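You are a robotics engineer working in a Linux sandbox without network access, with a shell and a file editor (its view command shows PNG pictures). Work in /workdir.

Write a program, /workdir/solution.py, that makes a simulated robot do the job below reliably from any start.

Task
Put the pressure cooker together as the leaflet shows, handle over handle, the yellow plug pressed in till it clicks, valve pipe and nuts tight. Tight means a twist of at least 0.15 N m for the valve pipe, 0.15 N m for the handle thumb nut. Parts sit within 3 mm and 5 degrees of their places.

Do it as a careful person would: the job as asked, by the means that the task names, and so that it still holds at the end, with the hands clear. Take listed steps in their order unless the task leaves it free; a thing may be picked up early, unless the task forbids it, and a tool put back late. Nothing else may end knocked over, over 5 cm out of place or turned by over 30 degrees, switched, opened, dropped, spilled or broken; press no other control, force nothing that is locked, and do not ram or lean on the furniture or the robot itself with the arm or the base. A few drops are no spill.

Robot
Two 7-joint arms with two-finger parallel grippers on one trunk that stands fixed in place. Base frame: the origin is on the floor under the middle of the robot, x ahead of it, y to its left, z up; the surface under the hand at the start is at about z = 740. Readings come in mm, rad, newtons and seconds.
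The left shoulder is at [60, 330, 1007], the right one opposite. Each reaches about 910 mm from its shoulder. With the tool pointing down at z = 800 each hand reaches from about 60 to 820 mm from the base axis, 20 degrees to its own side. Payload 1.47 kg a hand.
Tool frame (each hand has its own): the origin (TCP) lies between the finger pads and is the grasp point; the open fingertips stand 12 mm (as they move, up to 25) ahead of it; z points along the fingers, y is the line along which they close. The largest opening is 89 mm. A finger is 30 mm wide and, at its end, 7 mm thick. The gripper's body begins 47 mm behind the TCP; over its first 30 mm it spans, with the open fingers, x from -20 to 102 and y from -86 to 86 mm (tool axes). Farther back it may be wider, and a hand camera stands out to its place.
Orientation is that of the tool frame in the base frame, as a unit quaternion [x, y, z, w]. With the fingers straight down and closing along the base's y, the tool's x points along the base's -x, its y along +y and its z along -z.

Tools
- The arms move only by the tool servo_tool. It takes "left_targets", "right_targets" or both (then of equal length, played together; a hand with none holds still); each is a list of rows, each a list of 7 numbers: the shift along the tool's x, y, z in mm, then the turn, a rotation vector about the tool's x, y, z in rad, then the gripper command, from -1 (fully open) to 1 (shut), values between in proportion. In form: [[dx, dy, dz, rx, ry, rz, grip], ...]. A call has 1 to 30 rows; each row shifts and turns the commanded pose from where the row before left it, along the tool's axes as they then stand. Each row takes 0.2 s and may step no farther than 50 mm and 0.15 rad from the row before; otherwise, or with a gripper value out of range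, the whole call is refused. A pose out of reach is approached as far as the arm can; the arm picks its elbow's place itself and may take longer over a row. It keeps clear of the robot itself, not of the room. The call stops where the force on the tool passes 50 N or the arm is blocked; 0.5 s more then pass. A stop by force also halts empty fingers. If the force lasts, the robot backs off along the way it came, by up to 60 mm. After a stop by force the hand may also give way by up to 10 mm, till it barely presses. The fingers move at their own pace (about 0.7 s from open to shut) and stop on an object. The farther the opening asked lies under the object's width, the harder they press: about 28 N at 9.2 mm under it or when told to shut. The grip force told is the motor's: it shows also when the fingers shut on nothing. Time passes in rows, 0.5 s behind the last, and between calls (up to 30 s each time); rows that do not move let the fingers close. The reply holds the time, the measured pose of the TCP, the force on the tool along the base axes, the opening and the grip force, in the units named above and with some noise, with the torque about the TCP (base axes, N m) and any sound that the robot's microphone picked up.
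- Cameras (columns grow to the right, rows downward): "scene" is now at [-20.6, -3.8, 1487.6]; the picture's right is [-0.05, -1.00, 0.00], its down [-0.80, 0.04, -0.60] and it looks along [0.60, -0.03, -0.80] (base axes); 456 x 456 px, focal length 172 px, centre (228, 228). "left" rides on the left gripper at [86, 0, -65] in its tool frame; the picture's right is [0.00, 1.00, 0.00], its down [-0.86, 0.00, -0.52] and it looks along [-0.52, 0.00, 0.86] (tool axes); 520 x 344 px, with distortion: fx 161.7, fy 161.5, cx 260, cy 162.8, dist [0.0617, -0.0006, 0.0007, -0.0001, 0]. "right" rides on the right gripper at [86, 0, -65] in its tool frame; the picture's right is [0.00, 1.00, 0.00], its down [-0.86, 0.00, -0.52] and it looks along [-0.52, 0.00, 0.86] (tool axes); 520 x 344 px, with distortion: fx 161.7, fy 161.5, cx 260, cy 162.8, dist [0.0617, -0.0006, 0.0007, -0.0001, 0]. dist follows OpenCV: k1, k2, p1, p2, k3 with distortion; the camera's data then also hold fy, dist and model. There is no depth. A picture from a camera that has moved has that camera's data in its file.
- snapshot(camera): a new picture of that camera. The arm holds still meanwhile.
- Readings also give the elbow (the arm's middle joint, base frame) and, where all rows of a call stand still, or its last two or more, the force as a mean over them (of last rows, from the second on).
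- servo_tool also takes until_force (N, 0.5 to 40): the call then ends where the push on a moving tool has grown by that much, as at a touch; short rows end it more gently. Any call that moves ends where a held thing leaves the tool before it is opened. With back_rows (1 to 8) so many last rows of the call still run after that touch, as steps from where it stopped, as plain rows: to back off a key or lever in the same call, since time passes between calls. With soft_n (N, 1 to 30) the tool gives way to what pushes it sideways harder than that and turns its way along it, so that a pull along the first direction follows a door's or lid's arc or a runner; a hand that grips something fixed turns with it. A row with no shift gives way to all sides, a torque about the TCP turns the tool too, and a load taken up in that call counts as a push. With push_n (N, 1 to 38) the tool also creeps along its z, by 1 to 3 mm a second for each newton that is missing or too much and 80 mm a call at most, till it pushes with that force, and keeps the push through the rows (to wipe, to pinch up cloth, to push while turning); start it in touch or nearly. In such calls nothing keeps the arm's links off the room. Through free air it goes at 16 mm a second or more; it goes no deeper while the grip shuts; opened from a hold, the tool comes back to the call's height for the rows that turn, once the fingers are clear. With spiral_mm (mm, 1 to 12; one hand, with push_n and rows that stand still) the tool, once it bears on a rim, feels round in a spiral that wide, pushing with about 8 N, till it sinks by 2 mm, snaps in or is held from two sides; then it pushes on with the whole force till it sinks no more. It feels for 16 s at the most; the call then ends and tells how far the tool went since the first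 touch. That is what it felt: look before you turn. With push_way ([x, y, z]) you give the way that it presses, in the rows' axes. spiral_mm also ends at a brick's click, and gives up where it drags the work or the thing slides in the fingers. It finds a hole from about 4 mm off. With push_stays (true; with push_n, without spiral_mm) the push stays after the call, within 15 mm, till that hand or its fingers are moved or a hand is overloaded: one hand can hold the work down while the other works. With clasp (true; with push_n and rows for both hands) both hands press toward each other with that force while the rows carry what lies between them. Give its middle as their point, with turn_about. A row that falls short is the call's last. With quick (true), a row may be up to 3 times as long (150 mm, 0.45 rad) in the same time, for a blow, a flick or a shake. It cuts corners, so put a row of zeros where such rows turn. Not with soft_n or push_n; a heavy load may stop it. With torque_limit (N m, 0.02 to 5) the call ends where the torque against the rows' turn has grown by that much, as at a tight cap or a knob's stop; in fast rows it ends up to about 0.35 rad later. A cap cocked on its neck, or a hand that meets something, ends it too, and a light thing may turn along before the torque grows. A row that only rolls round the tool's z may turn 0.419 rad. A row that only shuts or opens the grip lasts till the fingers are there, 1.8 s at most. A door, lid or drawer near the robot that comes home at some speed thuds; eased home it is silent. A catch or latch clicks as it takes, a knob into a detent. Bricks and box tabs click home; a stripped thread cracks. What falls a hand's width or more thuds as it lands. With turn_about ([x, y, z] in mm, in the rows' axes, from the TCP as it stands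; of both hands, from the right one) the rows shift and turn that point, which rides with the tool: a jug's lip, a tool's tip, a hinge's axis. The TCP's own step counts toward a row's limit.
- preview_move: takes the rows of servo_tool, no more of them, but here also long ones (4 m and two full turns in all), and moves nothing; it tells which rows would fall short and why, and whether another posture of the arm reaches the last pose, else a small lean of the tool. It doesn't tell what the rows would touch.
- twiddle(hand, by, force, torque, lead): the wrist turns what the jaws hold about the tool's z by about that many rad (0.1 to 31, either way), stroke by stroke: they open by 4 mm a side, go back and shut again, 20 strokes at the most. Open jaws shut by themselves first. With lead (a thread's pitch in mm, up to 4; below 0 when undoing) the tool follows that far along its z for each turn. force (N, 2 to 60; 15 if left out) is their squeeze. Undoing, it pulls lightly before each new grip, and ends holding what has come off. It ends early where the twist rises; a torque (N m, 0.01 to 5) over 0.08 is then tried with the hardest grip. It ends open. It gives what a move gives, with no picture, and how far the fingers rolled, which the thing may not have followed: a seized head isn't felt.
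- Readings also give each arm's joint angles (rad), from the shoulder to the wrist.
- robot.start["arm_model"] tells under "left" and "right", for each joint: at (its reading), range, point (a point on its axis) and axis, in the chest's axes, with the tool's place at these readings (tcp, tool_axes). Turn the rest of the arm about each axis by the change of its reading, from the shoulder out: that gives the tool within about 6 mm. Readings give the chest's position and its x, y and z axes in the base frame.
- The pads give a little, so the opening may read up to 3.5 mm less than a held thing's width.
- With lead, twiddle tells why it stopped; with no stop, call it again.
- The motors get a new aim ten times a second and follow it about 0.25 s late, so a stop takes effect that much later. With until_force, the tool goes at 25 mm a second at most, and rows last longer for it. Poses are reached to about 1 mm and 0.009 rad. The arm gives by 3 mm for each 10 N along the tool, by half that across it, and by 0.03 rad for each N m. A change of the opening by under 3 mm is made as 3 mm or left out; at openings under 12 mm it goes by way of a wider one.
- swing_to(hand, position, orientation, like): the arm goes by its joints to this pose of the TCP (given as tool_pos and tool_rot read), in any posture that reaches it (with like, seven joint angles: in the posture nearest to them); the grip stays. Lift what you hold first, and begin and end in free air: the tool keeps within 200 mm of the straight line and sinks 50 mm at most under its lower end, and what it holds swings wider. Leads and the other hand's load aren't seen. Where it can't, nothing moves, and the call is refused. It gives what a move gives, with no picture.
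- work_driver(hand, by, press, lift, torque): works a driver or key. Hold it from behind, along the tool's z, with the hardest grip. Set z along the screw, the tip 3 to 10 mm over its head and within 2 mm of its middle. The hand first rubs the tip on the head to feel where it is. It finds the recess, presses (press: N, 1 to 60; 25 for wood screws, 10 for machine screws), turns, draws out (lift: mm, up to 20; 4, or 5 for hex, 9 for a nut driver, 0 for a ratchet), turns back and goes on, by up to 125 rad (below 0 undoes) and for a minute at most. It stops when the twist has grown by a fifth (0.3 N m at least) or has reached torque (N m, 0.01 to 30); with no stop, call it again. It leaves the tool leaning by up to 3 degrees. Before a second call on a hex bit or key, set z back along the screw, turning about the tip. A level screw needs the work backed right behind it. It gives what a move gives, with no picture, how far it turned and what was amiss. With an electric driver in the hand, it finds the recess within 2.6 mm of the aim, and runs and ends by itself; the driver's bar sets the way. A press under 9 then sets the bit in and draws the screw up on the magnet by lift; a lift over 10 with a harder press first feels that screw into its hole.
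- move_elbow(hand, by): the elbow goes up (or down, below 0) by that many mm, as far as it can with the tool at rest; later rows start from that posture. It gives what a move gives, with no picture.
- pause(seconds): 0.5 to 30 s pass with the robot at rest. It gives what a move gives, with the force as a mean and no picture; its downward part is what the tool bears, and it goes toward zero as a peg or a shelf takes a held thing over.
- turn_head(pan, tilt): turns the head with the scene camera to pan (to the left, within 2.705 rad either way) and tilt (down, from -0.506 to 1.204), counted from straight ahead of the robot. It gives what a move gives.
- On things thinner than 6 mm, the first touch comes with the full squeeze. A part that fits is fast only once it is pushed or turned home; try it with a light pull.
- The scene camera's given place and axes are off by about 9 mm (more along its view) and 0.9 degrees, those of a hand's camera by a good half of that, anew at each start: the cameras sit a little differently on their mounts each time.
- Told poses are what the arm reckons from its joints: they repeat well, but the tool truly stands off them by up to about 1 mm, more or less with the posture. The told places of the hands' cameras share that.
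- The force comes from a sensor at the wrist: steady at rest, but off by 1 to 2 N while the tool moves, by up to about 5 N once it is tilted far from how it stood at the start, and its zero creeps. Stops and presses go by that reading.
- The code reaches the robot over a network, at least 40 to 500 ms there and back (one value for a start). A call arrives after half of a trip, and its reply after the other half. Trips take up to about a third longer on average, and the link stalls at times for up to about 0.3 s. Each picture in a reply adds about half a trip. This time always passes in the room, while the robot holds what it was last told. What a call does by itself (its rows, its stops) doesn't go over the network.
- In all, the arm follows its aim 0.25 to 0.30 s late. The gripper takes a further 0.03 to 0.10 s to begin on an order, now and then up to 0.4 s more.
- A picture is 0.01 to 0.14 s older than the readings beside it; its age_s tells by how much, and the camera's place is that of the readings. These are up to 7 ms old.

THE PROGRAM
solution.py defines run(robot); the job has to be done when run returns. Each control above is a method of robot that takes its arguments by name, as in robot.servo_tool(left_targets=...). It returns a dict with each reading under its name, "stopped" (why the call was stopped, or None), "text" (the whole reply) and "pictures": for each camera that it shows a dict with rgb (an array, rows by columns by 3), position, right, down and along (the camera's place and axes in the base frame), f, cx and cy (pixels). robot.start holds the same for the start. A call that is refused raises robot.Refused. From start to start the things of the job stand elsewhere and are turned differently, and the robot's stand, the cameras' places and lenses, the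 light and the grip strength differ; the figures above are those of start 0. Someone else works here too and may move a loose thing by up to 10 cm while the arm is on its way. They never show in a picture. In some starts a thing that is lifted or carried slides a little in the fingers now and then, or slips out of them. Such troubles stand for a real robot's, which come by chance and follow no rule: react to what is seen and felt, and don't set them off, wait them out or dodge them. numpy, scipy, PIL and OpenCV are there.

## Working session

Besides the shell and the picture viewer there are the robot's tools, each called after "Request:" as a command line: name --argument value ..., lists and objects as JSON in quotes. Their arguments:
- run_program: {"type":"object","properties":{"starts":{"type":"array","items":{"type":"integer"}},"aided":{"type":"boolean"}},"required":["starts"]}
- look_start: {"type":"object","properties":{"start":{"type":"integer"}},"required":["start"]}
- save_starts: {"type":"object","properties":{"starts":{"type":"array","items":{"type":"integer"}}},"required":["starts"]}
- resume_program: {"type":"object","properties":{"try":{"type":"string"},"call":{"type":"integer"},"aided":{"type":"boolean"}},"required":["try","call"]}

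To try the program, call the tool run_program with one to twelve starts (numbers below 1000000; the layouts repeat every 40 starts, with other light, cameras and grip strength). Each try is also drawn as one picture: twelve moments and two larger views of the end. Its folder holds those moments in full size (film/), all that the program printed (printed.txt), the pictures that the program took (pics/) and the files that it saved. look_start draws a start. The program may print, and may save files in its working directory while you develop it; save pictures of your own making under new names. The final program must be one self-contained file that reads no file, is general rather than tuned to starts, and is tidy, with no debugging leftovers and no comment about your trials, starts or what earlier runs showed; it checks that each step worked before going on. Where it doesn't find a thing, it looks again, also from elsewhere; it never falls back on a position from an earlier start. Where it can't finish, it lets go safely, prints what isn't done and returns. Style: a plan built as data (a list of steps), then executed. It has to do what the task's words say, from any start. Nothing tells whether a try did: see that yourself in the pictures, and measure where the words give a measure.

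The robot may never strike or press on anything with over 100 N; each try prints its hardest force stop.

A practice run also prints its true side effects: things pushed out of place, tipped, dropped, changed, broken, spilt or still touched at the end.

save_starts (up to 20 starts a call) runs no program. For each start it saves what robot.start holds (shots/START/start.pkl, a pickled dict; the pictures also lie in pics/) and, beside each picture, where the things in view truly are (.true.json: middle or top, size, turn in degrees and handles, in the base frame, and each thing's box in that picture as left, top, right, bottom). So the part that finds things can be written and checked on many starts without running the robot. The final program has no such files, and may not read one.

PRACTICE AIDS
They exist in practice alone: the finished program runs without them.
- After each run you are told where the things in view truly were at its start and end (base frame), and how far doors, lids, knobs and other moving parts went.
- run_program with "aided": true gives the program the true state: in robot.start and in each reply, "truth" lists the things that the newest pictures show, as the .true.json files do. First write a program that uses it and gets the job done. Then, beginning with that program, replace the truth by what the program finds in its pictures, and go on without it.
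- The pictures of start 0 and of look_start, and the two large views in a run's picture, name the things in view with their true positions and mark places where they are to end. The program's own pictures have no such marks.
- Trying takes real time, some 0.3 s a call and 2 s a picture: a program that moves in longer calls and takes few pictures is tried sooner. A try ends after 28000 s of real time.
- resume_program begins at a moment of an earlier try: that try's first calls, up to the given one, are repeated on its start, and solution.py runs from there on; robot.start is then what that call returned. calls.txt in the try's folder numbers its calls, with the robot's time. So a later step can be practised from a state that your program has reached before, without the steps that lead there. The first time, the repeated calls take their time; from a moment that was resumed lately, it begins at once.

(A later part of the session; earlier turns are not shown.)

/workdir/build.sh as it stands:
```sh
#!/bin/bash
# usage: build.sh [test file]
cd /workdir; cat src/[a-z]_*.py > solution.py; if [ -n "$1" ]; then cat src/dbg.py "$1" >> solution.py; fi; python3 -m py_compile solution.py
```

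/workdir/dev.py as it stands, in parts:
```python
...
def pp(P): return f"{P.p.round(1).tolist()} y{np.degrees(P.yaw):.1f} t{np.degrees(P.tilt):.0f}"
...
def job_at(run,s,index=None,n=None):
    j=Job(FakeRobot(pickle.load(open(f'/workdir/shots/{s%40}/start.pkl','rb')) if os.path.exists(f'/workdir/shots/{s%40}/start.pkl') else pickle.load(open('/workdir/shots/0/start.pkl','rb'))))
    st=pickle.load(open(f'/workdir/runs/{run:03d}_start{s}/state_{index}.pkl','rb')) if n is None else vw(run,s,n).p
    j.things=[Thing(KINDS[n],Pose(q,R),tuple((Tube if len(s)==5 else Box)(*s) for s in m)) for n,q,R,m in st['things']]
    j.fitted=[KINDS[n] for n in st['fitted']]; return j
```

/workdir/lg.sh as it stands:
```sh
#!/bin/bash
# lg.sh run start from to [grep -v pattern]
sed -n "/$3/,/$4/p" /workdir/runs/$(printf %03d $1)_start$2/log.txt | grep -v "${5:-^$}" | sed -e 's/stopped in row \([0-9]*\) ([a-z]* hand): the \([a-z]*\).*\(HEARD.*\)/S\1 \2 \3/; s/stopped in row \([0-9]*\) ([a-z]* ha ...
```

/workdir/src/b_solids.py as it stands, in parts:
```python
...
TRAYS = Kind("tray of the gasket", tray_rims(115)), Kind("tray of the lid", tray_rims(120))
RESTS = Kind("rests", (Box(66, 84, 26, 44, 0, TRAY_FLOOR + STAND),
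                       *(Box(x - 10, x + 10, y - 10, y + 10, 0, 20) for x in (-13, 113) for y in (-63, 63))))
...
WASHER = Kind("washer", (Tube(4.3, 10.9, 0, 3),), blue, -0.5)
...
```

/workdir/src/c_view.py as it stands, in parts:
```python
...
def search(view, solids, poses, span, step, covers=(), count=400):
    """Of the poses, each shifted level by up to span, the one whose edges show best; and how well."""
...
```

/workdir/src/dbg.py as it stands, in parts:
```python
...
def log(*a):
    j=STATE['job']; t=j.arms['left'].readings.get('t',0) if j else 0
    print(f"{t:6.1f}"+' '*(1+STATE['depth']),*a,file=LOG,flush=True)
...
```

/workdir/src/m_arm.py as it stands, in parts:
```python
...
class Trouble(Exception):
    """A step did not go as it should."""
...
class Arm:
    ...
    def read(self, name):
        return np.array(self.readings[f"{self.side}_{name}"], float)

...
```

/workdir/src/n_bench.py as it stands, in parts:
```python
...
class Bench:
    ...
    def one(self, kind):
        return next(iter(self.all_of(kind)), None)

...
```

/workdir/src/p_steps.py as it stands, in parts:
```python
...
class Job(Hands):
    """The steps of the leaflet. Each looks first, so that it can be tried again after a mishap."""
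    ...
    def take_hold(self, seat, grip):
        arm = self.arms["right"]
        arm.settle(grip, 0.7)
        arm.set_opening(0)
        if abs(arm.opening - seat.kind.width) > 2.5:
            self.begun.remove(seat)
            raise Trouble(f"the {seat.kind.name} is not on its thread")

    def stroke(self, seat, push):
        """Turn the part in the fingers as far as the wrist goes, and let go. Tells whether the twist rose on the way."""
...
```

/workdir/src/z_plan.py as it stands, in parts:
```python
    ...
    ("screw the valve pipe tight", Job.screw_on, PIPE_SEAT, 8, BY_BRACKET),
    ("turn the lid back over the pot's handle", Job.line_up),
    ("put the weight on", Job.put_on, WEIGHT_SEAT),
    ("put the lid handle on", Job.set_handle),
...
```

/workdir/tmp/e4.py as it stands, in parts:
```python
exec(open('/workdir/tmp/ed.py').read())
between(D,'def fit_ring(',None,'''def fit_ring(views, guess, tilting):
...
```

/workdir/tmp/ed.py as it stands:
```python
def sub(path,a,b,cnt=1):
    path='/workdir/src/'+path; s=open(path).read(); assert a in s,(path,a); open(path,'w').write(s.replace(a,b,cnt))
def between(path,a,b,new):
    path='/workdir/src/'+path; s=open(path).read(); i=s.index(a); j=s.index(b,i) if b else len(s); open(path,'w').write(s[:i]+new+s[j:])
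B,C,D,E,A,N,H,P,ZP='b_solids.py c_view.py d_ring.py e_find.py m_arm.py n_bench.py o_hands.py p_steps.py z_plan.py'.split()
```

```bash
cd /workdir && cat > tmp/slips.py <<'E'
import glob,re,sys
for f in sorted(glob.glob('/workdir/runs/*/log.txt')):
    if int(f.split('/')[-2][:3])<int(sys.argv[1]): continue
    L=open(f).read().split('\n'); last=None
    for i,l in enumerate(L):
        if '> take' in l: last=l
        if '< take' in l: t0=float(l.split()[0])
        if ' . ' in l and 'held thing left' in l or ('slipped' in l and '!!!!!' in l):
            m=re.search(r'take (\w+) ([a-z ]+) (\[.*?\])',last); nxt=next((x for x in L[i:] if '> take' in x and m[2] in x),'')
            print(f.split('/')[-2],m[1],m[2],m[3],'dt',round(float(l.split()[0])-t0,1),'at',re.findall(r'\[.*?\]',l)[:1],'->',re.findall(r'\[.*?\] y\S+ t\d+',nxt)[:1])
E
python3 tmp/slips.py 20; grep -B12 -A3 "fingers missed the plug" runs/037_start17/log.txt | head -18 | cut -c1-150
```

```text
033_start7 left lid [717.7, 283.1, 744.0] dt 1.5 at [] -> ['[717.6, 282.1, 744.0] y178.1 t0']
033_start7 right valve pipe [682.3, -270.2, 754.9] dt 4.4 at ['[ 704.9 -270.4  939.9]'] -> ['[703.2, -272.3, 754.9] y0.3 t90']
033_start7 right nut [557.0, -395.6, 744.0] dt 5.2 at ['[ 525.6 -127.9  972.5]'] -> []
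035_start21 right valve pipe [685.3, -419.8, 744.0] dt 3.0 at ['[ 673.5 -395.3  938.8]'] -> ['[677.7, -376.7, 759.8] y-138.7 t116']
037_start10 left handle [568.3, 523.1, 744.0] dt 2.9 at ['[560.  400.9 937.1]'] -> ['[647.1, 514.6, 744.0] y-115.5 t0']
037_start21 right weight [624.4, -384.7, 744.0] dt 1.3 at ['[ 624.6 -384.6  803.6]'] -> ['[624.3, -386.7, 744.0] y0.0 t0']
037_start21 right weight [624.3, -386.7, 744.0] dt 2.8 at ['[ 625.5 -385.9  947.3]'] -> ['[627.5, -385.3, 744.0] y0.0 t0']
 207.1   look #35 right [443.8, -481.1, 823.3] y0.1 t180 w 20.0 | plug[511,-482,752]y-135t90 nut[510,-445,752]y-90t0
 207.1   small plug[510.6, -482.4, 751.9]t90 weight[504.9, -391.0, 756.2]t0 nut[509.5, -445.0, 752.0]t0
 207.1   fit [517.2, -489.0, 751.9] y135.0 t90 share 0.79
 207.1  < find plug [517.2, -489.0, 751.9] y135.0 t90
 207.1  > shift right plug [517.2, -489.0, 751.9] y135.0 t90 ([503.1, -489.2, 781.7] y45.0 t156, 29.50, 19.50)
 207.1   > take right plug [517.2, -489.0, 751.9] y135.0 t90 ([503.1, -489.2, 781.7] y45.0 t156, 29.50, 19.50)
 209.2    . right {} [ 443.8 -481.2  823.4] F [-0.6 -0.4  0.3] Tz 0.0 w 30.0  
 212.4    look #36 right [503.0, -489.0, 813.7] y44.9 t156 w 30.0 | weight[505,-390,757]y145t0 plug[511,-482,752]y-135t90 nut[510,-445,752]y-90t0
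 212.4    coverage 0.96
 214.6    . right {'until_force': 5} [ 502.9 -489.4  784.6] F [-0.8  0.1 -0.2] Tz -0.03 w 30.0  
 216.9    . right {'until_force': 3} [ 504.  -489.3  778.4] F [-0.6 -0.5 -0.2] Tz 0.0 w 30.0  
 218.2    . right {} [ 504.3 -489.7  779.3] F [ 0.8 -1.3  2.6] Tz -0.01 w 11.8  
 218.2   ! take Trouble('the fingers missed the plug')
 218.2  ! shift Trouble('the fingers missed the plug')
 218.2  !!!!! set the plug in its socket Trouble('the fingers missed the plug')
 218.2  > recover
 219.2   . right {} [ 503.  -489.7  778.2] F [-0.9 -0.7  0. ] Tz 0.01 w 23.7  
 221.4  ===== set the plug in its socket
```

```bash
cd /workdir && cat > tmp/e5.py <<'E'
exec(open('/workdir/tmp/ed.py').read())
sub(P,'''        if abs(arm.opening - seat.kind.width) > 2.5:
            self.begun.remove(seat)
            raise Trouble(f"the {seat.kind.name} is not on its thread")
''','''        if abs(arm.opening - seat.kind.width) > 2.5:
            if 3 < arm.opening < 10:
                self.begun.remove(seat)  # the fingers hold the bare thread
            raise Trouble(f"the fingers missed the {seat.kind.name} on its thread")
''')
sub(ZP,'''    ("turn the lid back over the pot's handle", Job.line_up),
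''','''    ("see that the lid still sits true", Job.mend_lid),
    ("turn the lid back over the pot's handle", Job.line_up),
''')
E
python3 tmp/e5.py; ./build.sh tmp/x0.py
```

```text
(no output)
```

Request:
run_program --starts '[12,17,18,19,20,23,24,25,26,27,28,29]' --aided true

```text
start 12: the program ran to its end; ended at 697 s after 324 calls; force stops 0; side effects: none; picture: runs/044_start12/film.png
truly, at the start (base frame, mm): small pressure cooker pot middle [669.0, 40.0, 805.0], turned 177.0 degrees; lid gasket middle [660.0, -249.0, 756.0], turned -93.0 degrees; small pressure cooker lid middle [679.0, 408.0, 767.0], turned 27.0 degrees; valve washer middle [686.0, -216.0, 753.0], turned -93.0 degrees; valve weight middle [620.0, -248.0, 757.0], turned -93.0 degrees; lid handle middle [478.0, 387.0, 753.0], turned -89.0 degrees; safety plug middle [535.0, -314.0, 752.0], turned 82.0 degrees; valve pipe middle [678.0, -285.0, 759.0], turned -93.0 degrees; handle thumb nut middle [469.0, -163.0, 752.0], turned 51.0 degrees; handle thumb nut middle [491.0, -259.0, 752.0], turned -19.0 degrees; beige tray middle [610.0, -247.0, 746.0], turned -93.0 degrees
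truly, at the end (base frame, mm): small pressure cooker pot middle [508.0, 40.0, 805.0], turned 121.0 degrees; small pressure cooker lid middle [531.0, 1.0, 877.0], turned 120.0 degrees; valve washer middle [743.0, -195.0, 745.0], turned -68.0 degrees; valve weight middle [618.0, -248.0, 757.0], turned -92.0 degrees; lid handle middle [478.0, 387.0, 753.0], turned -89.0 degrees; valve pipe middle [677.0, -285.0, 759.0], turned -92.0 degrees; handle thumb nut middle [489.0, -260.0, 752.0], turned -19.0 degrees; beige tray middle [608.0, -247.0, 746.0], turned -92.0 degrees; brown tray middle [603.0, 390.0, 746.0], turned -89.0 degrees; yellow t-shirt middle [712.0, -501.0, 762.0], its own corners (two of the hem, then the upper outer ends) [[661.0, -524.0, 743.0], [716.0, -495.0, 742.0], [744.0, -562.0, 741.0], [668.0, -386.0, 741.0]], the middle of its top edge [757.0, -465.0, 742.0], 22% lying open; cooker leaflet middle [1001.0, 115.0, 873.0], turned -82.0 degrees
put the washer on: the fingers missed the washer
put the washer on: the fingers missed the washer
put the washer on: the fingers missed the washer
put the washer on: the washer is no longer where it was seen
put the washer on: the washer was not found
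put the washer on: the fingers missed the washer
Not done: put the washer on; screw the valve pipe tight; see that the lid still sits true; turn the lid back over the pot's handle; put the weight on; put the lid handle on; screw the inner thumb nut tight; screw the outer thumb nut tight; square handle over handle

start 17: the program ran to its end; ended at 1358 s after 860 calls; force stops 0; side effects: none; picture: runs/044_start17/film.png
truly, at the start (base frame, mm): small pressure cooker pot middle [643.0, -123.0, 805.0], turned -2.0 degrees; lid gasket middle [665.0, -385.0, 756.0], turned -90.0 degrees; small pressure cooker lid middle [664.0, 250.0, 767.0], turned 163.0 degrees; valve washer middle [690.0, -350.0, 753.0], turned -90.0 degrees; valve weight middle [505.0, -390.0, 757.0], turned 145.0 degrees; lid handle middle [518.0, 294.0, 753.0], turned -107.0 degrees; safety plug middle [512.0, -481.0, 752.0], turned -45.0 degrees; valve pipe middle [685.0, -420.0, 759.0], turned -90.0 degrees; handle thumb nut middle [478.0, -336.0, 752.0], turned -171.0 degrees; handle thumb nut middle [510.0, -445.0, 752.0], turned -90.0 degrees; beige tray middle [615.0, -385.0, 746.0], turned -90.0 degrees
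truly, at the end (base frame, mm): small pressure cooker pot middle [503.0, 38.0, 805.0], turned 122.0 degrees; small pressure cooker lid middle [527.0, -4.0, 876.0], turned 122.0 degrees; valve washer middle [539.0, -23.0, 890.0], turned -87.0 degrees; valve weight middle [538.0, -23.0, 919.0], turned 144.0 degrees; lid handle middle [455.0, 112.0, 879.0], turned 121.0 degrees; handle thumb nut middle [467.0, 92.0, 890.0], turned -29.0 degrees; beige tray middle [619.0, -383.0, 746.0], turned -90.0 degrees; brown tray middle [638.0, 258.0, 746.0], turned -107.0 degrees
set the lid on: the lid did not go on its seat
set the plug in its socket: the fingers missed the plug
The pressure cooker is put together.

start 18: the program ran to its end; ended at 1359 s after 784 calls; force stops 0; side effects: none; picture: runs/044_start18/film.png
truly, at the start (base frame, mm): small pressure cooker pot middle [713.0, -92.0, 805.0], turned 1.0 degrees; lid gasket middle [663.0, -396.0, 756.0], turned -91.0 degrees; small pressure cooker lid middle [643.0, 174.0, 767.0], turned -171.0 degrees; valve washer middle [689.0, -361.0, 753.0], turned -91.0 degrees; valve weight middle [623.0, -395.0, 757.0], turned -91.0 degrees; lid handle middle [493.0, 148.0, 753.0], turned -81.0 degrees; safety plug middle [491.0, -382.0, 752.0], turned 177.0 degrees; valve pipe middle [682.0, -431.0, 759.0], turned -91.0 degrees; handle thumb nut middle [514.0, -236.0, 748.0], turned -52.0 degrees; handle thumb nut middle [503.0, -478.0, 752.0], turned 123.0 degrees; beige tray middle [613.0, -394.0, 746.0], turned -91.0 degrees
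truly, at the end (base frame, mm): small pressure cooker pot middle [511.0, -45.0, 805.0], turned 119.0 degrees; small pressure cooker lid middle [533.0, -88.0, 876.0], turned 119.0 degrees; valve washer middle [545.0, -108.0, 890.0], turned -94.0 degrees; valve weight middle [544.0, -108.0, 919.0], turned -125.0 degrees; lid handle middle [469.0, 30.0, 879.0], turned 119.0 degrees; valve pipe middle [544.0, -108.0, 907.0], turned 41.0 degrees; beige tray middle [613.0, -395.0, 746.0], turned -91.0 degrees; brown tray middle [616.0, 169.0, 746.0], turned -81.0 degrees
lay the gasket on the pot: the gasket is no longer where it was seen
lay the gasket on the pot: the fingers missed the gasket
The pressure cooker is put together.

start 19: the program ran to its end; ended at 1464 s after 687 calls; force stops 0; side effects: none; picture: runs/044_start19/film.png
truly, at the start (base frame, mm): small pressure cooker pot middle [676.0, 47.0, 805.0], turned -176.0 degrees; lid gasket middle [712.0, -286.0, 756.0], turned -91.0 degrees; small pressure cooker lid middle [704.0, 387.0, 767.0], turned -176.0 degrees; valve washer middle [738.0, -252.0, 753.0], turned -91.0 degrees; valve weight middle [672.0, -285.0, 757.0], turned -91.0 degrees; lid handle middle [553.0, 375.0, 753.0], turned -86.0 degrees; safety plug middle [594.0, -263.0, 752.0], turned 35.0 degrees; valve pipe middle [731.0, -322.0, 759.0], turned -91.0 degrees; handle thumb nut middle [550.0, -196.0, 752.0], turned -99.0 degrees; handle thumb nut middle [553.0, -374.0, 752.0], turned -116.0 degrees
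truly, at the end (base frame, mm): small pressure cooker pot middle [522.0, 44.0, 805.0], turned 117.0 degrees; small pressure cooker lid middle [542.0, 2.0, 876.0], turned 117.0 degrees; valve weight middle [552.0, -19.0, 919.0], turned -96.0 degrees; lid handle middle [481.0, 123.0, 879.0], turned 117.0 degrees; brown tray middle [677.0, 385.0, 746.0], turned -86.0 degrees; beige tray middle [662.0, -285.0, 746.0], turned -91.0 degrees
press the plug home: the plug is not home
The pressure cooker is put together.

start 20: the program ran to its end; ended at 727 s after 421 calls; force stops 0; side effects: none; picture: runs/044_start20/film.png
truly, at the start (base frame, mm): small pressure cooker pot middle [636.0, 90.0, 805.0], turned 178.0 degrees; lid gasket middle [665.0, -235.0, 756.0], turned -90.0 degrees; small pressure cooker lid middle [669.0, 369.0, 767.0], turned 57.0 degrees; valve washer middle [690.0, -200.0, 753.0], turned -90.0 degrees; valve weight middle [625.0, -235.0, 757.0], turned -90.0 degrees; lid handle middle [480.0, 395.0, 753.0], turned -101.0 degrees; safety plug middle [519.0, -185.0, 752.0], turned 65.0 degrees; valve pipe middle [685.0, -270.0, 759.0], turned -90.0 degrees; handle thumb nut middle [479.0, -286.0, 752.0], turned -81.0 degrees; handle thumb nut middle [523.0, -316.0, 752.0], turned 126.0 degrees; brown tray middle [603.0, 372.0, 746.0], turned -101.0 degrees; beige tray middle [615.0, -235.0, 746.0], turned -90.0 degrees
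truly, at the end (base frame, mm): small pressure cooker pot middle [508.0, 50.0, 805.0], turned 121.0 degrees; small pressure cooker lid middle [533.0, 8.0, 877.0], turned 121.0 degrees; valve weight middle [606.0, -236.0, 757.0], turned -89.0 degrees; lid handle middle [480.0, 395.0, 753.0], turned -101.0 degrees; safety plug middle [571.0, -54.0, 884.0], turned -88.0 degrees; handle thumb nut middle [463.0, -292.0, 752.0], turned -86.0 degrees; handle thumb nut middle [505.0, -318.0, 752.0], turned 127.0 degrees; brown tray middle [603.0, 372.0, 746.0], turned -101.0 degrees; beige tray middle [596.0, -236.0, 746.0], turned -89.0 degrees; yellow t-shirt middle [712.0, -501.0, 762.0], its own corners (two of the hem, then the upper outer ends) [[661.0, -524.0, 743.0], [716.0, -495.0, 742.0], [744.0, -562.0, 741.0], [668.0, -386.0, 741.0]], the middle of its top edge [757.0, -465.0, 742.0], 22% lying open
set the plug in its socket: the right arm fell short
set the plug in its socket: the right arm fell short
set the plug in its socket: the fingers missed the plug
put the washer on: the fingers missed the washer
put the washer on: the fingers missed the washer
put the washer on: the fingers missed the washer
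put the washer on: the fingers missed the washer
put the washer on: the fingers missed the washer
put the washer on: the fingers met something on their way to the washer
Not done: put the washer on; screw the valve pipe tight; see that the lid still sits true; turn the lid back over the pot's handle; put the weight on; put the lid handle on; screw the inner thumb nut tight; screw the outer thumb nut tight; square handle over handle

start 23: the program ran to its end; ended at 1511 s after 778 calls; force stops 0; side effects: none; picture: runs/044_start23/film.png
truly, at the start (base frame, mm): small pressure cooker pot middle [638.0, 143.0, 805.0], turned -104.0 degrees; lid gasket middle [713.0, -205.0, 756.0], turned -90.0 degrees; small pressure cooker lid middle [710.0, 501.0, 767.0], turned 173.0 degrees; valve washer middle [738.0, -170.0, 753.0], turned -90.0 degrees; valve weight middle [673.0, -205.0, 757.0], turned -90.0 degrees; lid handle middle [559.0, 519.0, 753.0], turned -97.0 degrees; safety plug middle [580.0, -186.0, 752.0], turned 139.0 degrees; valve pipe middle [733.0, -240.0, 759.0], turned -90.0 degrees; handle thumb nut middle [521.0, -146.0, 752.0], turned -27.0 degrees; handle thumb nut middle [548.0, -292.0, 752.0], turned -180.0 degrees
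truly, at the end (base frame, mm): small pressure cooker pot middle [516.0, 87.0, 805.0], turned 115.0 degrees; small pressure cooker lid middle [536.0, 42.0, 876.0], turned 115.0 degrees; valve weight middle [546.0, 21.0, 919.0], turned -95.0 degrees; lid handle middle [479.0, 165.0, 879.0], turned 115.0 degrees; safety plug middle [567.0, -24.0, 884.0], turned -143.0 degrees; handle thumb nut middle [489.0, 144.0, 890.0], turned 79.0 degrees; handle thumb nut middle [507.0, 106.0, 890.0], turned 16.0 degrees; brown tray middle [683.0, 505.0, 746.0], turned -97.0 degrees; yellow t-shirt middle [762.0, -451.0, 762.0], its own corners (two of the hem, then the upper outer ends) [[711.0, -474.0, 743.0], [766.0, -445.0, 742.0], [794.0, -512.0, 741.0], [718.0, -336.0, 741.0]], the middle of its top edge [807.0, -415.0, 742.0], 22% lying open
screw the outer thumb nut tight: the fingers missed the nut
The pressure cooker is put together.

start 24: the program ran to its end; ended at 1144 s after 770 calls; force stops 0; side effects: none; picture: runs/044_start24/film.png
truly, at the start (base frame, mm): small pressure cooker pot middle [593.0, 19.0, 805.0], turned 35.0 degrees; lid gasket middle [665.0, -285.0, 756.0], turned -90.0 degrees; small pressure cooker lid middle [650.0, 381.0, 767.0], turned -173.0 degrees; valve washer middle [690.0, -250.0, 753.0], turned -90.0 degrees; valve weight middle [625.0, -285.0, 757.0], turned -90.0 degrees; lid handle middle [485.0, 325.0, 753.0], turned -82.0 degrees; safety plug middle [517.0, -244.0, 752.0], turned 8.0 degrees; valve pipe middle [685.0, -320.0, 759.0], turned -90.0 degrees; handle thumb nut middle [498.0, -184.0, 752.0], turned 63.0 degrees; handle thumb nut middle [508.0, -323.0, 752.0], turned -3.0 degrees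; beige tray middle [615.0, -285.0, 746.0], turned -90.0 degrees; brown tray middle [624.0, 378.0, 746.0], turned -83.0 degrees
truly, at the end (base frame, mm): small pressure cooker pot middle [505.0, 39.0, 805.0], turned 119.0 degrees; small pressure cooker lid middle [526.0, -4.0, 877.0], turned 118.0 degrees; valve weight middle [538.0, -24.0, 919.0], turned -90.0 degrees; lid handle middle [486.0, 326.0, 753.0], turned -82.0 degrees; handle thumb nut middle [498.0, -184.0, 752.0], turned 63.0 degrees; handle thumb nut middle [508.0, -323.0, 752.0], turned -3.0 degrees; brown tray middle [627.0, 383.0, 746.0], turned -82.0 degrees; beige tray middle [615.0, -285.0, 746.0], turned -90.0 degrees; yellow t-shirt middle [712.0, -551.0, 762.0], its own corners (two of the hem, then the upper outer ends) [[661.0, -574.0, 743.0], [716.0, -545.0, 742.0], [744.0, -612.0, 741.0], [668.0, -436.0, 741.0]], the middle of its top edge [757.0, -515.0, 742.0], 22% lying open
find the things: the views of the gasket do not agree
find the things: the views of the gasket do not agree
lay the gasket on the pot: the fingers missed the gasket
lay the gasket on the pot: there is no room to take the gasket
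lay the gasket on the pot: the gasket is no longer where it was seen
lay the gasket on the pot: the gasket is no longer where it was seen
put the washer on: the fingers missed the washer
put the washer on: the washer did not go on its seat
put the lid handle on: the fingers missed the handle
put the lid handle on: there is no room to take the handle
put the lid handle on: there is no room to take the handle
put the lid handle on: there is no room to take the handle
put the lid handle on: there is no room to take the handle
put the lid handle on: there is no room to take the handle
Not done: put the lid handle on; screw the inner thumb nut tight; screw the outer thumb nut tight; square handle over handle

start 25: the program ran to its end; ended at 1026 s after 596 calls; force stops 0; side effects: none; picture: runs/044_start25/film.png
truly, at the start (base frame, mm): small pressure cooker pot middle [709.0, -35.0, 805.0], turned 179.0 degrees; lid gasket middle [715.0, -335.0, 756.0], turned -90.0 degrees; small pressure cooker lid middle [704.0, 299.0, 767.0], turned -160.0 degrees; valve washer middle [740.0, -300.0, 753.0], turned -90.0 degrees; valve weight middle [675.0, -335.0, 757.0], turned -90.0 degrees; lid handle middle [562.0, 247.0, 753.0], turned -70.0 degrees; safety plug middle [565.0, -335.0, 754.0], turned -90.0 degrees; valve pipe middle [735.0, -370.0, 759.0], turned -90.0 degrees; handle thumb nut middle [552.0, -248.0, 752.0], turned 24.0 degrees; handle thumb nut middle [594.0, -401.0, 752.0], turned -102.0 degrees
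truly, at the end (base frame, mm): small pressure cooker pot middle [534.0, 33.0, 805.0], turned 121.0 degrees; small pressure cooker lid middle [557.0, -9.0, 877.0], turned 121.0 degrees; valve weight middle [651.0, -377.0, 758.0], turned 100.0 degrees; lid handle middle [562.0, 247.0, 753.0], turned -70.0 degrees; valve pipe middle [568.0, -29.0, 907.0], turned 40.0 degrees; handle thumb nut middle [552.0, -248.0, 752.0], turned 24.0 degrees; beige tray middle [665.0, -335.0, 746.0], turned -90.0 degrees; brown tray middle [679.0, 290.0, 746.0], turned -70.0 degrees
put the weight on: the right arm did not get through: stopped in row 4 (right hand): the held thing left the tool; the commanded pose is now the measured one
put the weight on: the weight was not found
put the weight on: the weight was not found
put the weight on: the fingers met something on their way to the weight
put the weight on: the weight was not found
put the weight on: the right arm did not get through: stopped in row 4 (right hand): the held thing left the tool; the commanded pose is now the measured one
Not done: put the weight on; put the lid handle on; screw the inner thumb nut tight; screw the outer thumb nut tight; square handle over handle

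start 26: the program ran to its end; ended at 1367 s after 698 calls; force stops 0; side effects: none; picture: runs/044_start26/film.png
truly, at the start (base frame, mm): small pressure cooker pot middle [704.0, -26.0, 805.0], turned -85.0 degrees; lid gasket middle [715.0, -335.0, 756.0], turned -90.0 degrees; small pressure cooker lid middle [696.0, 317.0, 767.0], turned -170.0 degrees; valve washer middle [740.0, -300.0, 753.0], turned -90.0 degrees; valve weight middle [675.0, -335.0, 757.0], turned -90.0 degrees; lid handle middle [547.0, 290.0, 753.0], turned -80.0 degrees; safety plug middle [548.0, -383.0, 752.0], turned 74.0 degrees; valve pipe middle [735.0, -370.0, 759.0], turned -90.0 degrees; handle thumb nut middle [517.0, -257.0, 752.0], turned 4.0 degrees; handle thumb nut middle [564.0, -425.0, 752.0], turned -99.0 degrees
truly, at the end (base frame, mm): small pressure cooker pot middle [520.0, 41.0, 805.0], turned 120.0 degrees; small pressure cooker lid middle [542.0, -2.0, 876.0], turned 120.0 degrees; valve washer middle [554.0, -22.0, 890.0], turned -90.0 degrees; valve weight middle [553.0, -22.0, 919.0], turned -95.0 degrees; lid handle middle [475.0, 116.0, 879.0], turned 119.0 degrees; valve pipe middle [553.0, -22.0, 907.0], turned 43.0 degrees; handle thumb nut middle [486.0, 96.0, 890.0], turned -15.0 degrees; handle thumb nut middle [507.0, 59.0, 890.0], turned 66.0 degrees; beige tray middle [665.0, -335.0, 746.0], turned -90.0 degrees; brown tray middle [670.0, 312.0, 746.0], turned -80.0 degrees
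screw the outer thumb nut tight: the nut is no longer where it was seen
The pressure cooker is put together.

start 27: the program ran to its end; ended at 1307 s after 823 calls; force stops 0; side effects: none; picture: runs/044_start27/film.png
truly, at the start (base frame, mm): small pressure cooker pot middle [670.0, 100.0, 805.0], turned -156.0 degrees; lid gasket middle [665.0, -235.0, 756.0], turned -90.0 degrees; small pressure cooker lid middle [654.0, 411.0, 767.0], turned 177.0 degrees; valve washer middle [690.0, -200.0, 753.0], turned -90.0 degrees; valve weight middle [625.0, -235.0, 757.0], turned -90.0 degrees; lid handle middle [502.0, 418.0, 753.0], turned -93.0 degrees; safety plug middle [497.0, -316.0, 752.0], turned 113.0 degrees; valve pipe middle [685.0, -270.0, 759.0], turned -90.0 degrees; handle thumb nut middle [515.0, -92.0, 748.0], turned 46.0 degrees; handle thumb nut middle [521.0, -274.0, 752.0], turned 116.0 degrees; brown tray middle [627.0, 412.0, 746.0], turned -93.0 degrees
truly, at the end (base frame, mm): small pressure cooker pot middle [501.0, 130.0, 805.0], turned 116.0 degrees; small pressure cooker lid middle [520.0, 86.0, 876.0], turned 116.0 degrees; valve weight middle [531.0, 65.0, 919.0], turned -90.0 degrees; lid handle middle [462.0, 208.0, 879.0], turned 115.0 degrees; brown tray middle [627.0, 412.0, 746.0], turned -93.0 degrees; yellow t-shirt middle [712.0, -501.0, 762.0], its own corners (two of the hem, then the upper outer ends) [[661.0, -524.0, 743.0], [716.0, -495.0, 742.0], [744.0, -562.0, 741.0], [668.0, -386.0, 741.0]], the middle of its top edge [757.0, -465.0, 742.0], 22% lying open; beige tray middle [615.0, -235.0, 746.0], turned -90.0 degrees
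lay the gasket on the pot: there is no room to take the gasket
lay the gasket on the pot: the gasket is no longer where it was seen
The pressure cooker is put together.

start 28: the program ran to its end; ended at 1388 s after 897 calls; force stops 0; side effects: none; picture: runs/044_start28/film.png
truly, at the start (base frame, mm): small pressure cooker pot middle [686.0, 9.0, 805.0], turned -11.0 degrees; lid gasket middle [714.0, -291.0, 756.0], turned -92.0 degrees; small pressure cooker lid middle [700.0, 353.0, 767.0], turned -177.0 degrees; valve washer middle [740.0, -257.0, 753.0], turned -92.0 degrees; valve weight middle [674.0, -290.0, 757.0], turned -92.0 degrees; lid handle middle [548.0, 344.0, 753.0], turned -87.0 degrees; safety plug middle [564.0, -286.0, 754.0], turned -92.0 degrees; valve pipe middle [733.0, -327.0, 759.0], turned -92.0 degrees; handle thumb nut middle [584.0, -228.0, 752.0], turned -140.0 degrees; handle thumb nut middle [557.0, -346.0, 752.0], turned -92.0 degrees
truly, at the end (base frame, mm): small pressure cooker pot middle [521.0, 46.0, 805.0], turned 118.0 degrees; small pressure cooker lid middle [541.0, 4.0, 876.0], turned 117.0 degrees; valve washer middle [552.0, -17.0, 890.0], turned -95.0 degrees; valve weight middle [552.0, -17.0, 919.0], turned -96.0 degrees; lid handle middle [479.0, 124.0, 879.0], turned 117.0 degrees; safety plug middle [575.0, -61.0, 884.0], turned -98.0 degrees; valve pipe middle [552.0, -17.0, 907.0], turned 41.0 degrees; handle thumb nut middle [508.0, 66.0, 890.0], turned -51.0 degrees; handle thumb nut middle [489.0, 104.0, 890.0], turned 24.0 degrees; brown tray middle [673.0, 351.0, 746.0], turned -87.0 degrees; beige tray middle [664.0, -289.0, 746.0], turned -92.0 degrees
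find the things: the views of the gasket do not agree
find the things: the views of the gasket do not agree
find the things: the views of the gasket do not agree
find the things: the views of the gasket do not agree
lay the gasket on the pot: there is no room to take the gasket
gauge the left camera: the views of the gasket do not agree
screw the inner thumb nut tight: the nut is no longer where it was seen
The pressure cooker is put together.

start 29: the program ran to its end; ended at 198 s after 112 calls; force stops 0; side effects: none; picture: runs/044_start29/film.png
truly, at the start (base frame, mm): small pressure cooker pot middle [732.0, 27.0, 805.0], turned -94.0 degrees; lid gasket middle [715.0, -285.0, 756.0], turned -90.0 degrees; small pressure cooker lid middle [695.0, 388.0, 767.0], turned 163.0 degrees; valve washer middle [740.0, -250.0, 753.0], turned -90.0 degrees; valve weight middle [675.0, -285.0, 757.0], turned -90.0 degrees; lid handle middle [550.0, 432.0, 753.0], turned -107.0 degrees; safety plug middle [576.0, -239.0, 752.0], turned -145.0 degrees; valve pipe middle [735.0, -320.0, 759.0], turned -90.0 degrees; handle thumb nut middle [509.0, -149.0, 748.0], turned 33.0 degrees; handle thumb nut middle [579.0, -367.0, 752.0], turned 5.0 degrees
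truly, at the end (base frame, mm): small pressure cooker pot middle [524.0, 70.0, 805.0], turned 121.0 degrees; lid gasket middle [720.0, -256.0, 753.0], turned -89.0 degrees; small pressure cooker lid middle [695.0, 388.0, 767.0], turned 163.0 degrees; valve washer middle [740.0, -250.0, 753.0], turned -90.0 degrees; valve weight middle [675.0, -285.0, 757.0], turned -90.0 degrees; lid handle middle [550.0, 432.0, 753.0], turned -107.0 degrees; safety plug middle [575.0, -238.0, 752.0], turned 124.0 degrees; valve pipe middle [735.0, -320.0, 759.0], turned -90.0 degrees; handle thumb nut middle [579.0, -367.0, 752.0], turned 5.0 degrees; beige tray middle [665.0, -285.0, 746.0], turned -90.0 degrees; cooker leaflet middle [1050.0, 23.0, 873.0], turned -82.0 degrees; brown tray middle [670.0, 396.0, 746.0], turned -107.0 degrees; yellow t-shirt middle [762.0, -551.0, 762.0], its own corners (two of the hem, then the upper outer ends) [[711.0, -574.0, 743.0], [766.0, -545.0, 742.0], [794.0, -612.0, 741.0], [718.0, -436.0, 741.0]], the middle of its top edge [807.0, -515.0, 742.0], 22% lying open
lay the gasket on the pot: the right arm did not get through: stopped in row 5 (right hand): the held thing left the tool; the commanded pose is now the measured one
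lay the gasket on the pot: the gasket is no longer where it was seen
lay the gasket on the pot: the gasket is no longer where it was seen
lay the gasket on the pot: the gasket is no longer where it was seen
lay the gasket on the pot: the gasket is no longer where it was seen
lay the gasket on the pot: the gasket is no longer where it was seen
Not done: lay the gasket on the pot; gauge the left camera; set the lid on; turn the lid's bracket over the pot's handle; set the plug in its socket; press the plug home; put the washer on; screw the valve pipe tight; see that the lid still sits true; turn the lid back over the pot's handle; put the weight on; put the lid handle on; screw the inner thumb nut tight; screw the outer thumb nut tight; square handle over handle
```

```bash
cd /workdir && for s in 12 20; do W=150 ./lg.sh 44 $s "> find washer" "!!!!!" "coverage\|spot_turn" | head -13; done; python3 - <<'E'
from dev import *
for s in (12,20):
    j=job_at(44,s,index=8); print(pp(j.one(TRAYS[0]).pose),pp(j.one(RESTS).pose),pp(j.one(WASHER).pose))
E
grep -h "fit \[6.*740.0\]" runs/044_start20/log.txt | head -4; grep -h "fit \[[56].*740.0\]" runs/044_start12/log.txt | head -6
```

```text
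 320.1 > find washer
 326.4 look #42 right [618.7,-218.5,822.8] y0.3 t180 w 40.0 | washer[687,-215,753]y-92t0 weight[620,-247,757]y-92t0 pipe[679,-285,759]y-92t0
 326.4 small valve pipe[678.1,-286.1,758.6]t0 washer[686.4,-216.3,753.5]t0
 326.4 fit [686.2,-216.3,752.0] y0.0 t0 share 0.93
 326.4 < find washer [686.2,-216.3,752.0] y0.0 t0
 326.4 > take right washer [686.2,-216.3,752.0] y0.0 t0 ([686.2,-216.3,776.4] y-0.0 t180,37.80,21.80)
 328.6 . right  [ 618.7 -218.5 822.8] F [-0.1 -0.2 0.1] Tz 0.01 w 36.9 
 332.5 look #43 right [685.9,-216.1,808.0] y-0.2 t180 w 36.9 | washer[687,-215,753]y-92t0 weight[620,-247,757]y-92t0 pipe[679,-285,759]y-92t0
 335.5 . right {uf: 5} [ 686.1 -216.6 779.6] F [ 0.1 -0.4 0. ] Tz 0.01 w 36.9 
 338.1 . right {uf: 4} [ 685.5 -215.6 776.6] F [ 0.1 -0.5 0.2] Tz 0.01 w 36.9 
 339.6 . right  [ 685.9 -215.9 777.6] F [ 0.1 -0.3 1.9] Tz 0.01 w 0.0 
 339.6 ! take Trouble(the fingers missed the washer)
 339.6 !!!!! put the washer on Trouble(the fingers missed the washer)
 464.6 > find washer
 468.4 look #61 right [621.7,-200.6,823.0] y-0.2 t180 w 40.0 | washer[691,-200,753]y-90t0 weight[626,-235,757]y-90t0 pipe[686,-270,759]y-90t0
 468.4 small valve pipe[684.2,-269.7,758.6]t0 washer[689.5,-199.5,753.5]t0
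 468.4 fit [689.4,-199.3,752.0] y0.0 t0 share 0.96
 468.4 < find washer [689.4,-199.3,752.0] y0.0 t0
 468.4 > take right washer [689.4,-199.3,752.0] y0.0 t0 ([689.4,-199.3,776.4] y-0.0 t180,37.80,21.80)
 469.6 . right  [ 621.5 -200.3 823.2] F [-0.4 -0.7 -0.1] Tz 0.0 w 36.7 
 473.2 look #62 right [689.6,-200.0,808.9] y0.1 t180 w 36.7 | washer[691,-200,753]y-90t0 weight[626,-235,757]y-90t0 pipe[686,-270,759]y-90t0
 476.0 . right {uf: 5} [ 689.4 -199.8 779.1] F [-0.3 -0.9 0.2] Tz 0.0 w 36.7 
 477.8 . right {uf: 4} [ 689.4 -199.6 776.7] F [-0.1 -0.6 0.2] Tz 0.0 w 36.7 
 479.6 . right  [ 689.5 -198.9 778. ] F [-0.6 -1. 2.2] Tz -0.01 w 0.0 S1 held
 479.6 ! take Trouble(the fingers missed the washer)
 479.6 !!!!! put the washer on Trouble(the fingers missed the washer)
  15.2   fit [618.8, -242.3, 740.0] y0.6 t0 share 0.82
  15.2   fit [607.2, 378.8, 740.0] y-11.3 t0 share 0.62
 134.8   fit [606.5, -236.6, 740.0] y-0.2 t0 share 0.59
 134.8   fit [603.3, 373.3, 740.0] y-11.6 t0 share 0.61
  17.4   fit [611.6, -257.7, 740.0] y-3.2 t0 share 0.70
  17.4   fit [603.2, 387.2, 740.0] y2.1 t0 share 0.52
  79.6   fit [540.7, -21.2, 740.0] y120.3 t0 share 0.65
  81.9   fit [540.9, -21.2, 740.0] y120.3 t0 share 0.64
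 107.3  fit [540.5, -20.8, 740.0] y128.2 t0 share 0.62
 121.8   fit [540.6, -21.3, 740.0] y120.3 t0 share 0.58Traceback (most recent call last):
  File "<stdin>", line 3, in <module>
AttributeError: 'NoneType' object has no attribute 'pose'
```

```bash
cd /workdir && W=120 ./lg.sh 44 24 "> gauge" "===== stand" "coverage\|spot_turn\|small\| \. \|fit" | head -40 | cut -c1-75;  W=75 ./lg.sh 44 28 "> gauge" "! gauge" "coverage\|spot_turn\|small\| \. \|fit" | head -7; W=75 ./lg.sh 37 4 "> gauge" "< gauge" "coverage\|spot_turn\|small\| \. \|fit" | head -7
```

```text
 15.2 > gauge right [ 662. -282. 752.]
 23.5 look #4 right [621.6,-282.4,836.3] y-70.0 t180 w 88.8 | gasket[665,-2
 28.0 look #5 right [621.4,-282.2,837.6] y70.4 t180 w 88.8 | gasket[665,-28
 31.9 look #6 right [542.2,-211.8,846.9] y-0.2 t180 w 88.8 | plug[517,-244,
 34.7 look #7 right [542.3,-352.3,847.0] y0.0 t180 w 88.8 | nut[508,-323,75
 36.2 look #8 right [561.5,-282.0,927.1] y0.0 t180 w 88.8 | 
 36.2 ! gauge Trouble(the views of the gasket do not agree)
 36.2 !!!!! find the things Trouble(the views of the gasket do not agree)
 36.2 > recover
 36.2 > back_off
 37.8 ===== find the things
 37.8 > survey [0. 0. 0.]
 40.4 look #9 left [560.2,329.8,1028.6] y-0.1 t160 w 88.8 | 
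 41.9 look #10 right [560.6,-320.5,1028.5] y0.1 t160 w 88.8 | 
 47.0 look #11 right [580.9,-0.8,1059.6] y0.0 t160 w 88.8 | 
 47.0 > gauge right [ 658. -282. 752.]
 54.2 look #12 right [618.6,-281.5,837.4] y-70.0 t180 w 88.8 | gasket[665,-
 58.6 look #13 right [618.4,-281.8,837.3] y70.0 t180 w 88.8 | gasket[665,-2
 62.5 look #14 right [538.9,-211.9,848.0] y0.1 t180 w 88.8 | plug[517,-244,
 65.4 look #15 right [538.9,-352.1,847.6] y0.1 t180 w 88.8 | nut[508,-323,7
 66.9 look #16 right [557.6,-282.0,926.4] y0.0 t180 w 88.8 | 
 66.9 ! gauge Trouble(the views of the gasket do not agree)
 66.9 !!!!! find the things Trouble(the views of the gasket do not agree)
 66.9 > recover
 66.9 > back_off
 68.5 ===== find the things
 68.5 > survey [0. 0. 0.]
 71.3 look #17 left [560.1,330.1,1027.7] y-0.2 t160 w 88.8 | 
 73.5 look #18 right [561.5,-320.2,1027.8] y-0.0 t160 w 88.8 | 
 78.7 look #19 right [580.9,0.4,1058.1] y0.0 t160 w 88.8 | 
 78.7 > gauge right [ 658. -282. 752.]
 87.5 look #20 right [617.5,-282.8,837.2] y-70.2 t180 w 88.8 | gasket[665,-
 92.2 look #21 right [618.0,-282.5,837.6] y70.0 t180 w 88.8 | gasket[665,-2
 96.1 look #22 right [537.6,-212.2,846.7] y0.0 t180 w 88.8 | plug[517,-244,
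 100.0 look #23 right [538.0,-352.1,847.0] y0.0 t180 w 88.8 | nut[508,-323,
 101.5 look #24 right [557.5,-282.7,926.3] y-0.1 t180 w 88.8 | 
 101.5 < gauge [ 664.9 -286.2 752. ]
 101.5 ===== stand the pot within reach
 244.5 > gauge left [536.6 -19.4 857. ]
 251.4 look #55 left [496.4,-19.5,941.6] y-69.9 t180 w 88.8 | gasket[539,-2
 15.3 > gauge right [ 710. -294. 752.]
 23.5 look #4 right [670.2,-293.6,837.5] y-69.9 t180 w 88.9 | gasket[714,-2
 28.1 look #5 right [669.0,-293.4,836.1] y70.2 t180 w 88.9 | gasket[714,-29
 30.8 look #6 right [589.1,-224.3,846.6] y0.0 t180 w 88.9 | plug[564,-286,7
 32.5 look #7 right [590.2,-363.5,846.8] y0.2 t180 w 88.9 | nut[557,-346,75
 34.0 look #8 right [609.4,-294.4,927.3] y0.0 t180 w 88.9 | 
 34.0 ! gauge Trouble(the views of the gasket do not agree)
 15.9 > gauge right [ 722. -286. 752.]
 24.7 look #4 right [681.4,-286.4,837.5] y-70.0 t180 w 88.7 | gasket[715,-2
 29.5 look #5 right [681.3,-286.9,836.8] y69.9 t180 w 88.7 | gasket[715,-28
 32.5 look #6 right [601.8,-216.6,847.2] y-0.2 t180 w 88.7 | weight[594,-25
 34.4 look #7 right [601.8,-355.4,846.9] y0.1 t180 w 88.7 | nut[571,-382,75
 36.1 look #8 right [622.3,-287.0,927.2] y-0.1 t180 w 88.7 | 
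 36.1 < gauge [ 716.1 -286. 752. ]
```

```bash
cd /workdir && ls && wc -l src/*.py && cat build.sh lg.sh tmp/ed.py && ls runs | tail -30
```

```text
__pycache__
build.sh
dev.py
lg.sh
lib0.py
mont.py
pics
runs
shots
solution.py
src
start0
tmp
truthlib.py
vis0.py
   86 src/a_head.py
  225 src/b_solids.py
  183 src/c_view.py
   72 src/d_ring.py
  104 src/dbg.py
  172 src/e_find.py
  184 src/m_arm.py
  269 src/n_bench.py
  237 src/o_hands.py
  354 src/p_steps.py
   48 src/z_plan.py
 1934 total
#!/bin/bash
# usage: build.sh [test file]
cd /workdir; cat src/[a-z]_*.py > solution.py; if [ -n "$1" ]; then cat src/dbg.py "$1" >> solution.py; fi; python3 -m py_compile solution.py
#!/bin/bash
# lg.sh run start from to [grep -v pattern]
sed -n "/$3/,/$4/p" /workdir/runs/$(printf %03d $1)_start$2/log.txt | grep -v "${5:-^$}" | sed -e 's/stopped in row \([0-9]*\) ([a-z]* hand): the \([a-z]*\).*\(HEARD.*\)/S\1 \2 \3/; s/stopped in row \([0-9]*\) ([a-z]* hand): the \([a-z]*\).*/S\1 \2/; s/  */ /g; s/, /,/g; s/{}//; s/until_force/uf/; s/torque_limit/tl/;'"s/'//g" | cut -c1-${W:-170}
def sub(path,a,b,cnt=1):
    path='/workdir/src/'+path; s=open(path).read(); assert a in s,(path,a); open(path,'w').write(s.replace(a,b,cnt))
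def between(path,a,b,new):
    path='/workdir/src/'+path; s=open(path).read(); i=s.index(a); j=s.index(b,i) if b else len(s); open(path,'w').write(s[:i]+new+s[j:])
B,C,D,E,A,N,H,P,ZP='b_solids.py c_view.py d_ring.py e_find.py m_arm.py n_bench.py o_hands.py p_steps.py z_plan.py'.split()
037_start1
037_start10
037_start11
037_start12
037_start15
037_start16
037_start17
037_start21
037_start4
037_start6
037_start7
037_start9
038_start1
039_start1
040_start1
041_start1
042_start1
043_start1
044_start12
044_start17
044_start18
044_start19
044_start20
044_start23
044_start24
044_start25
044_start26
044_start27
044_start28
044_start29
```

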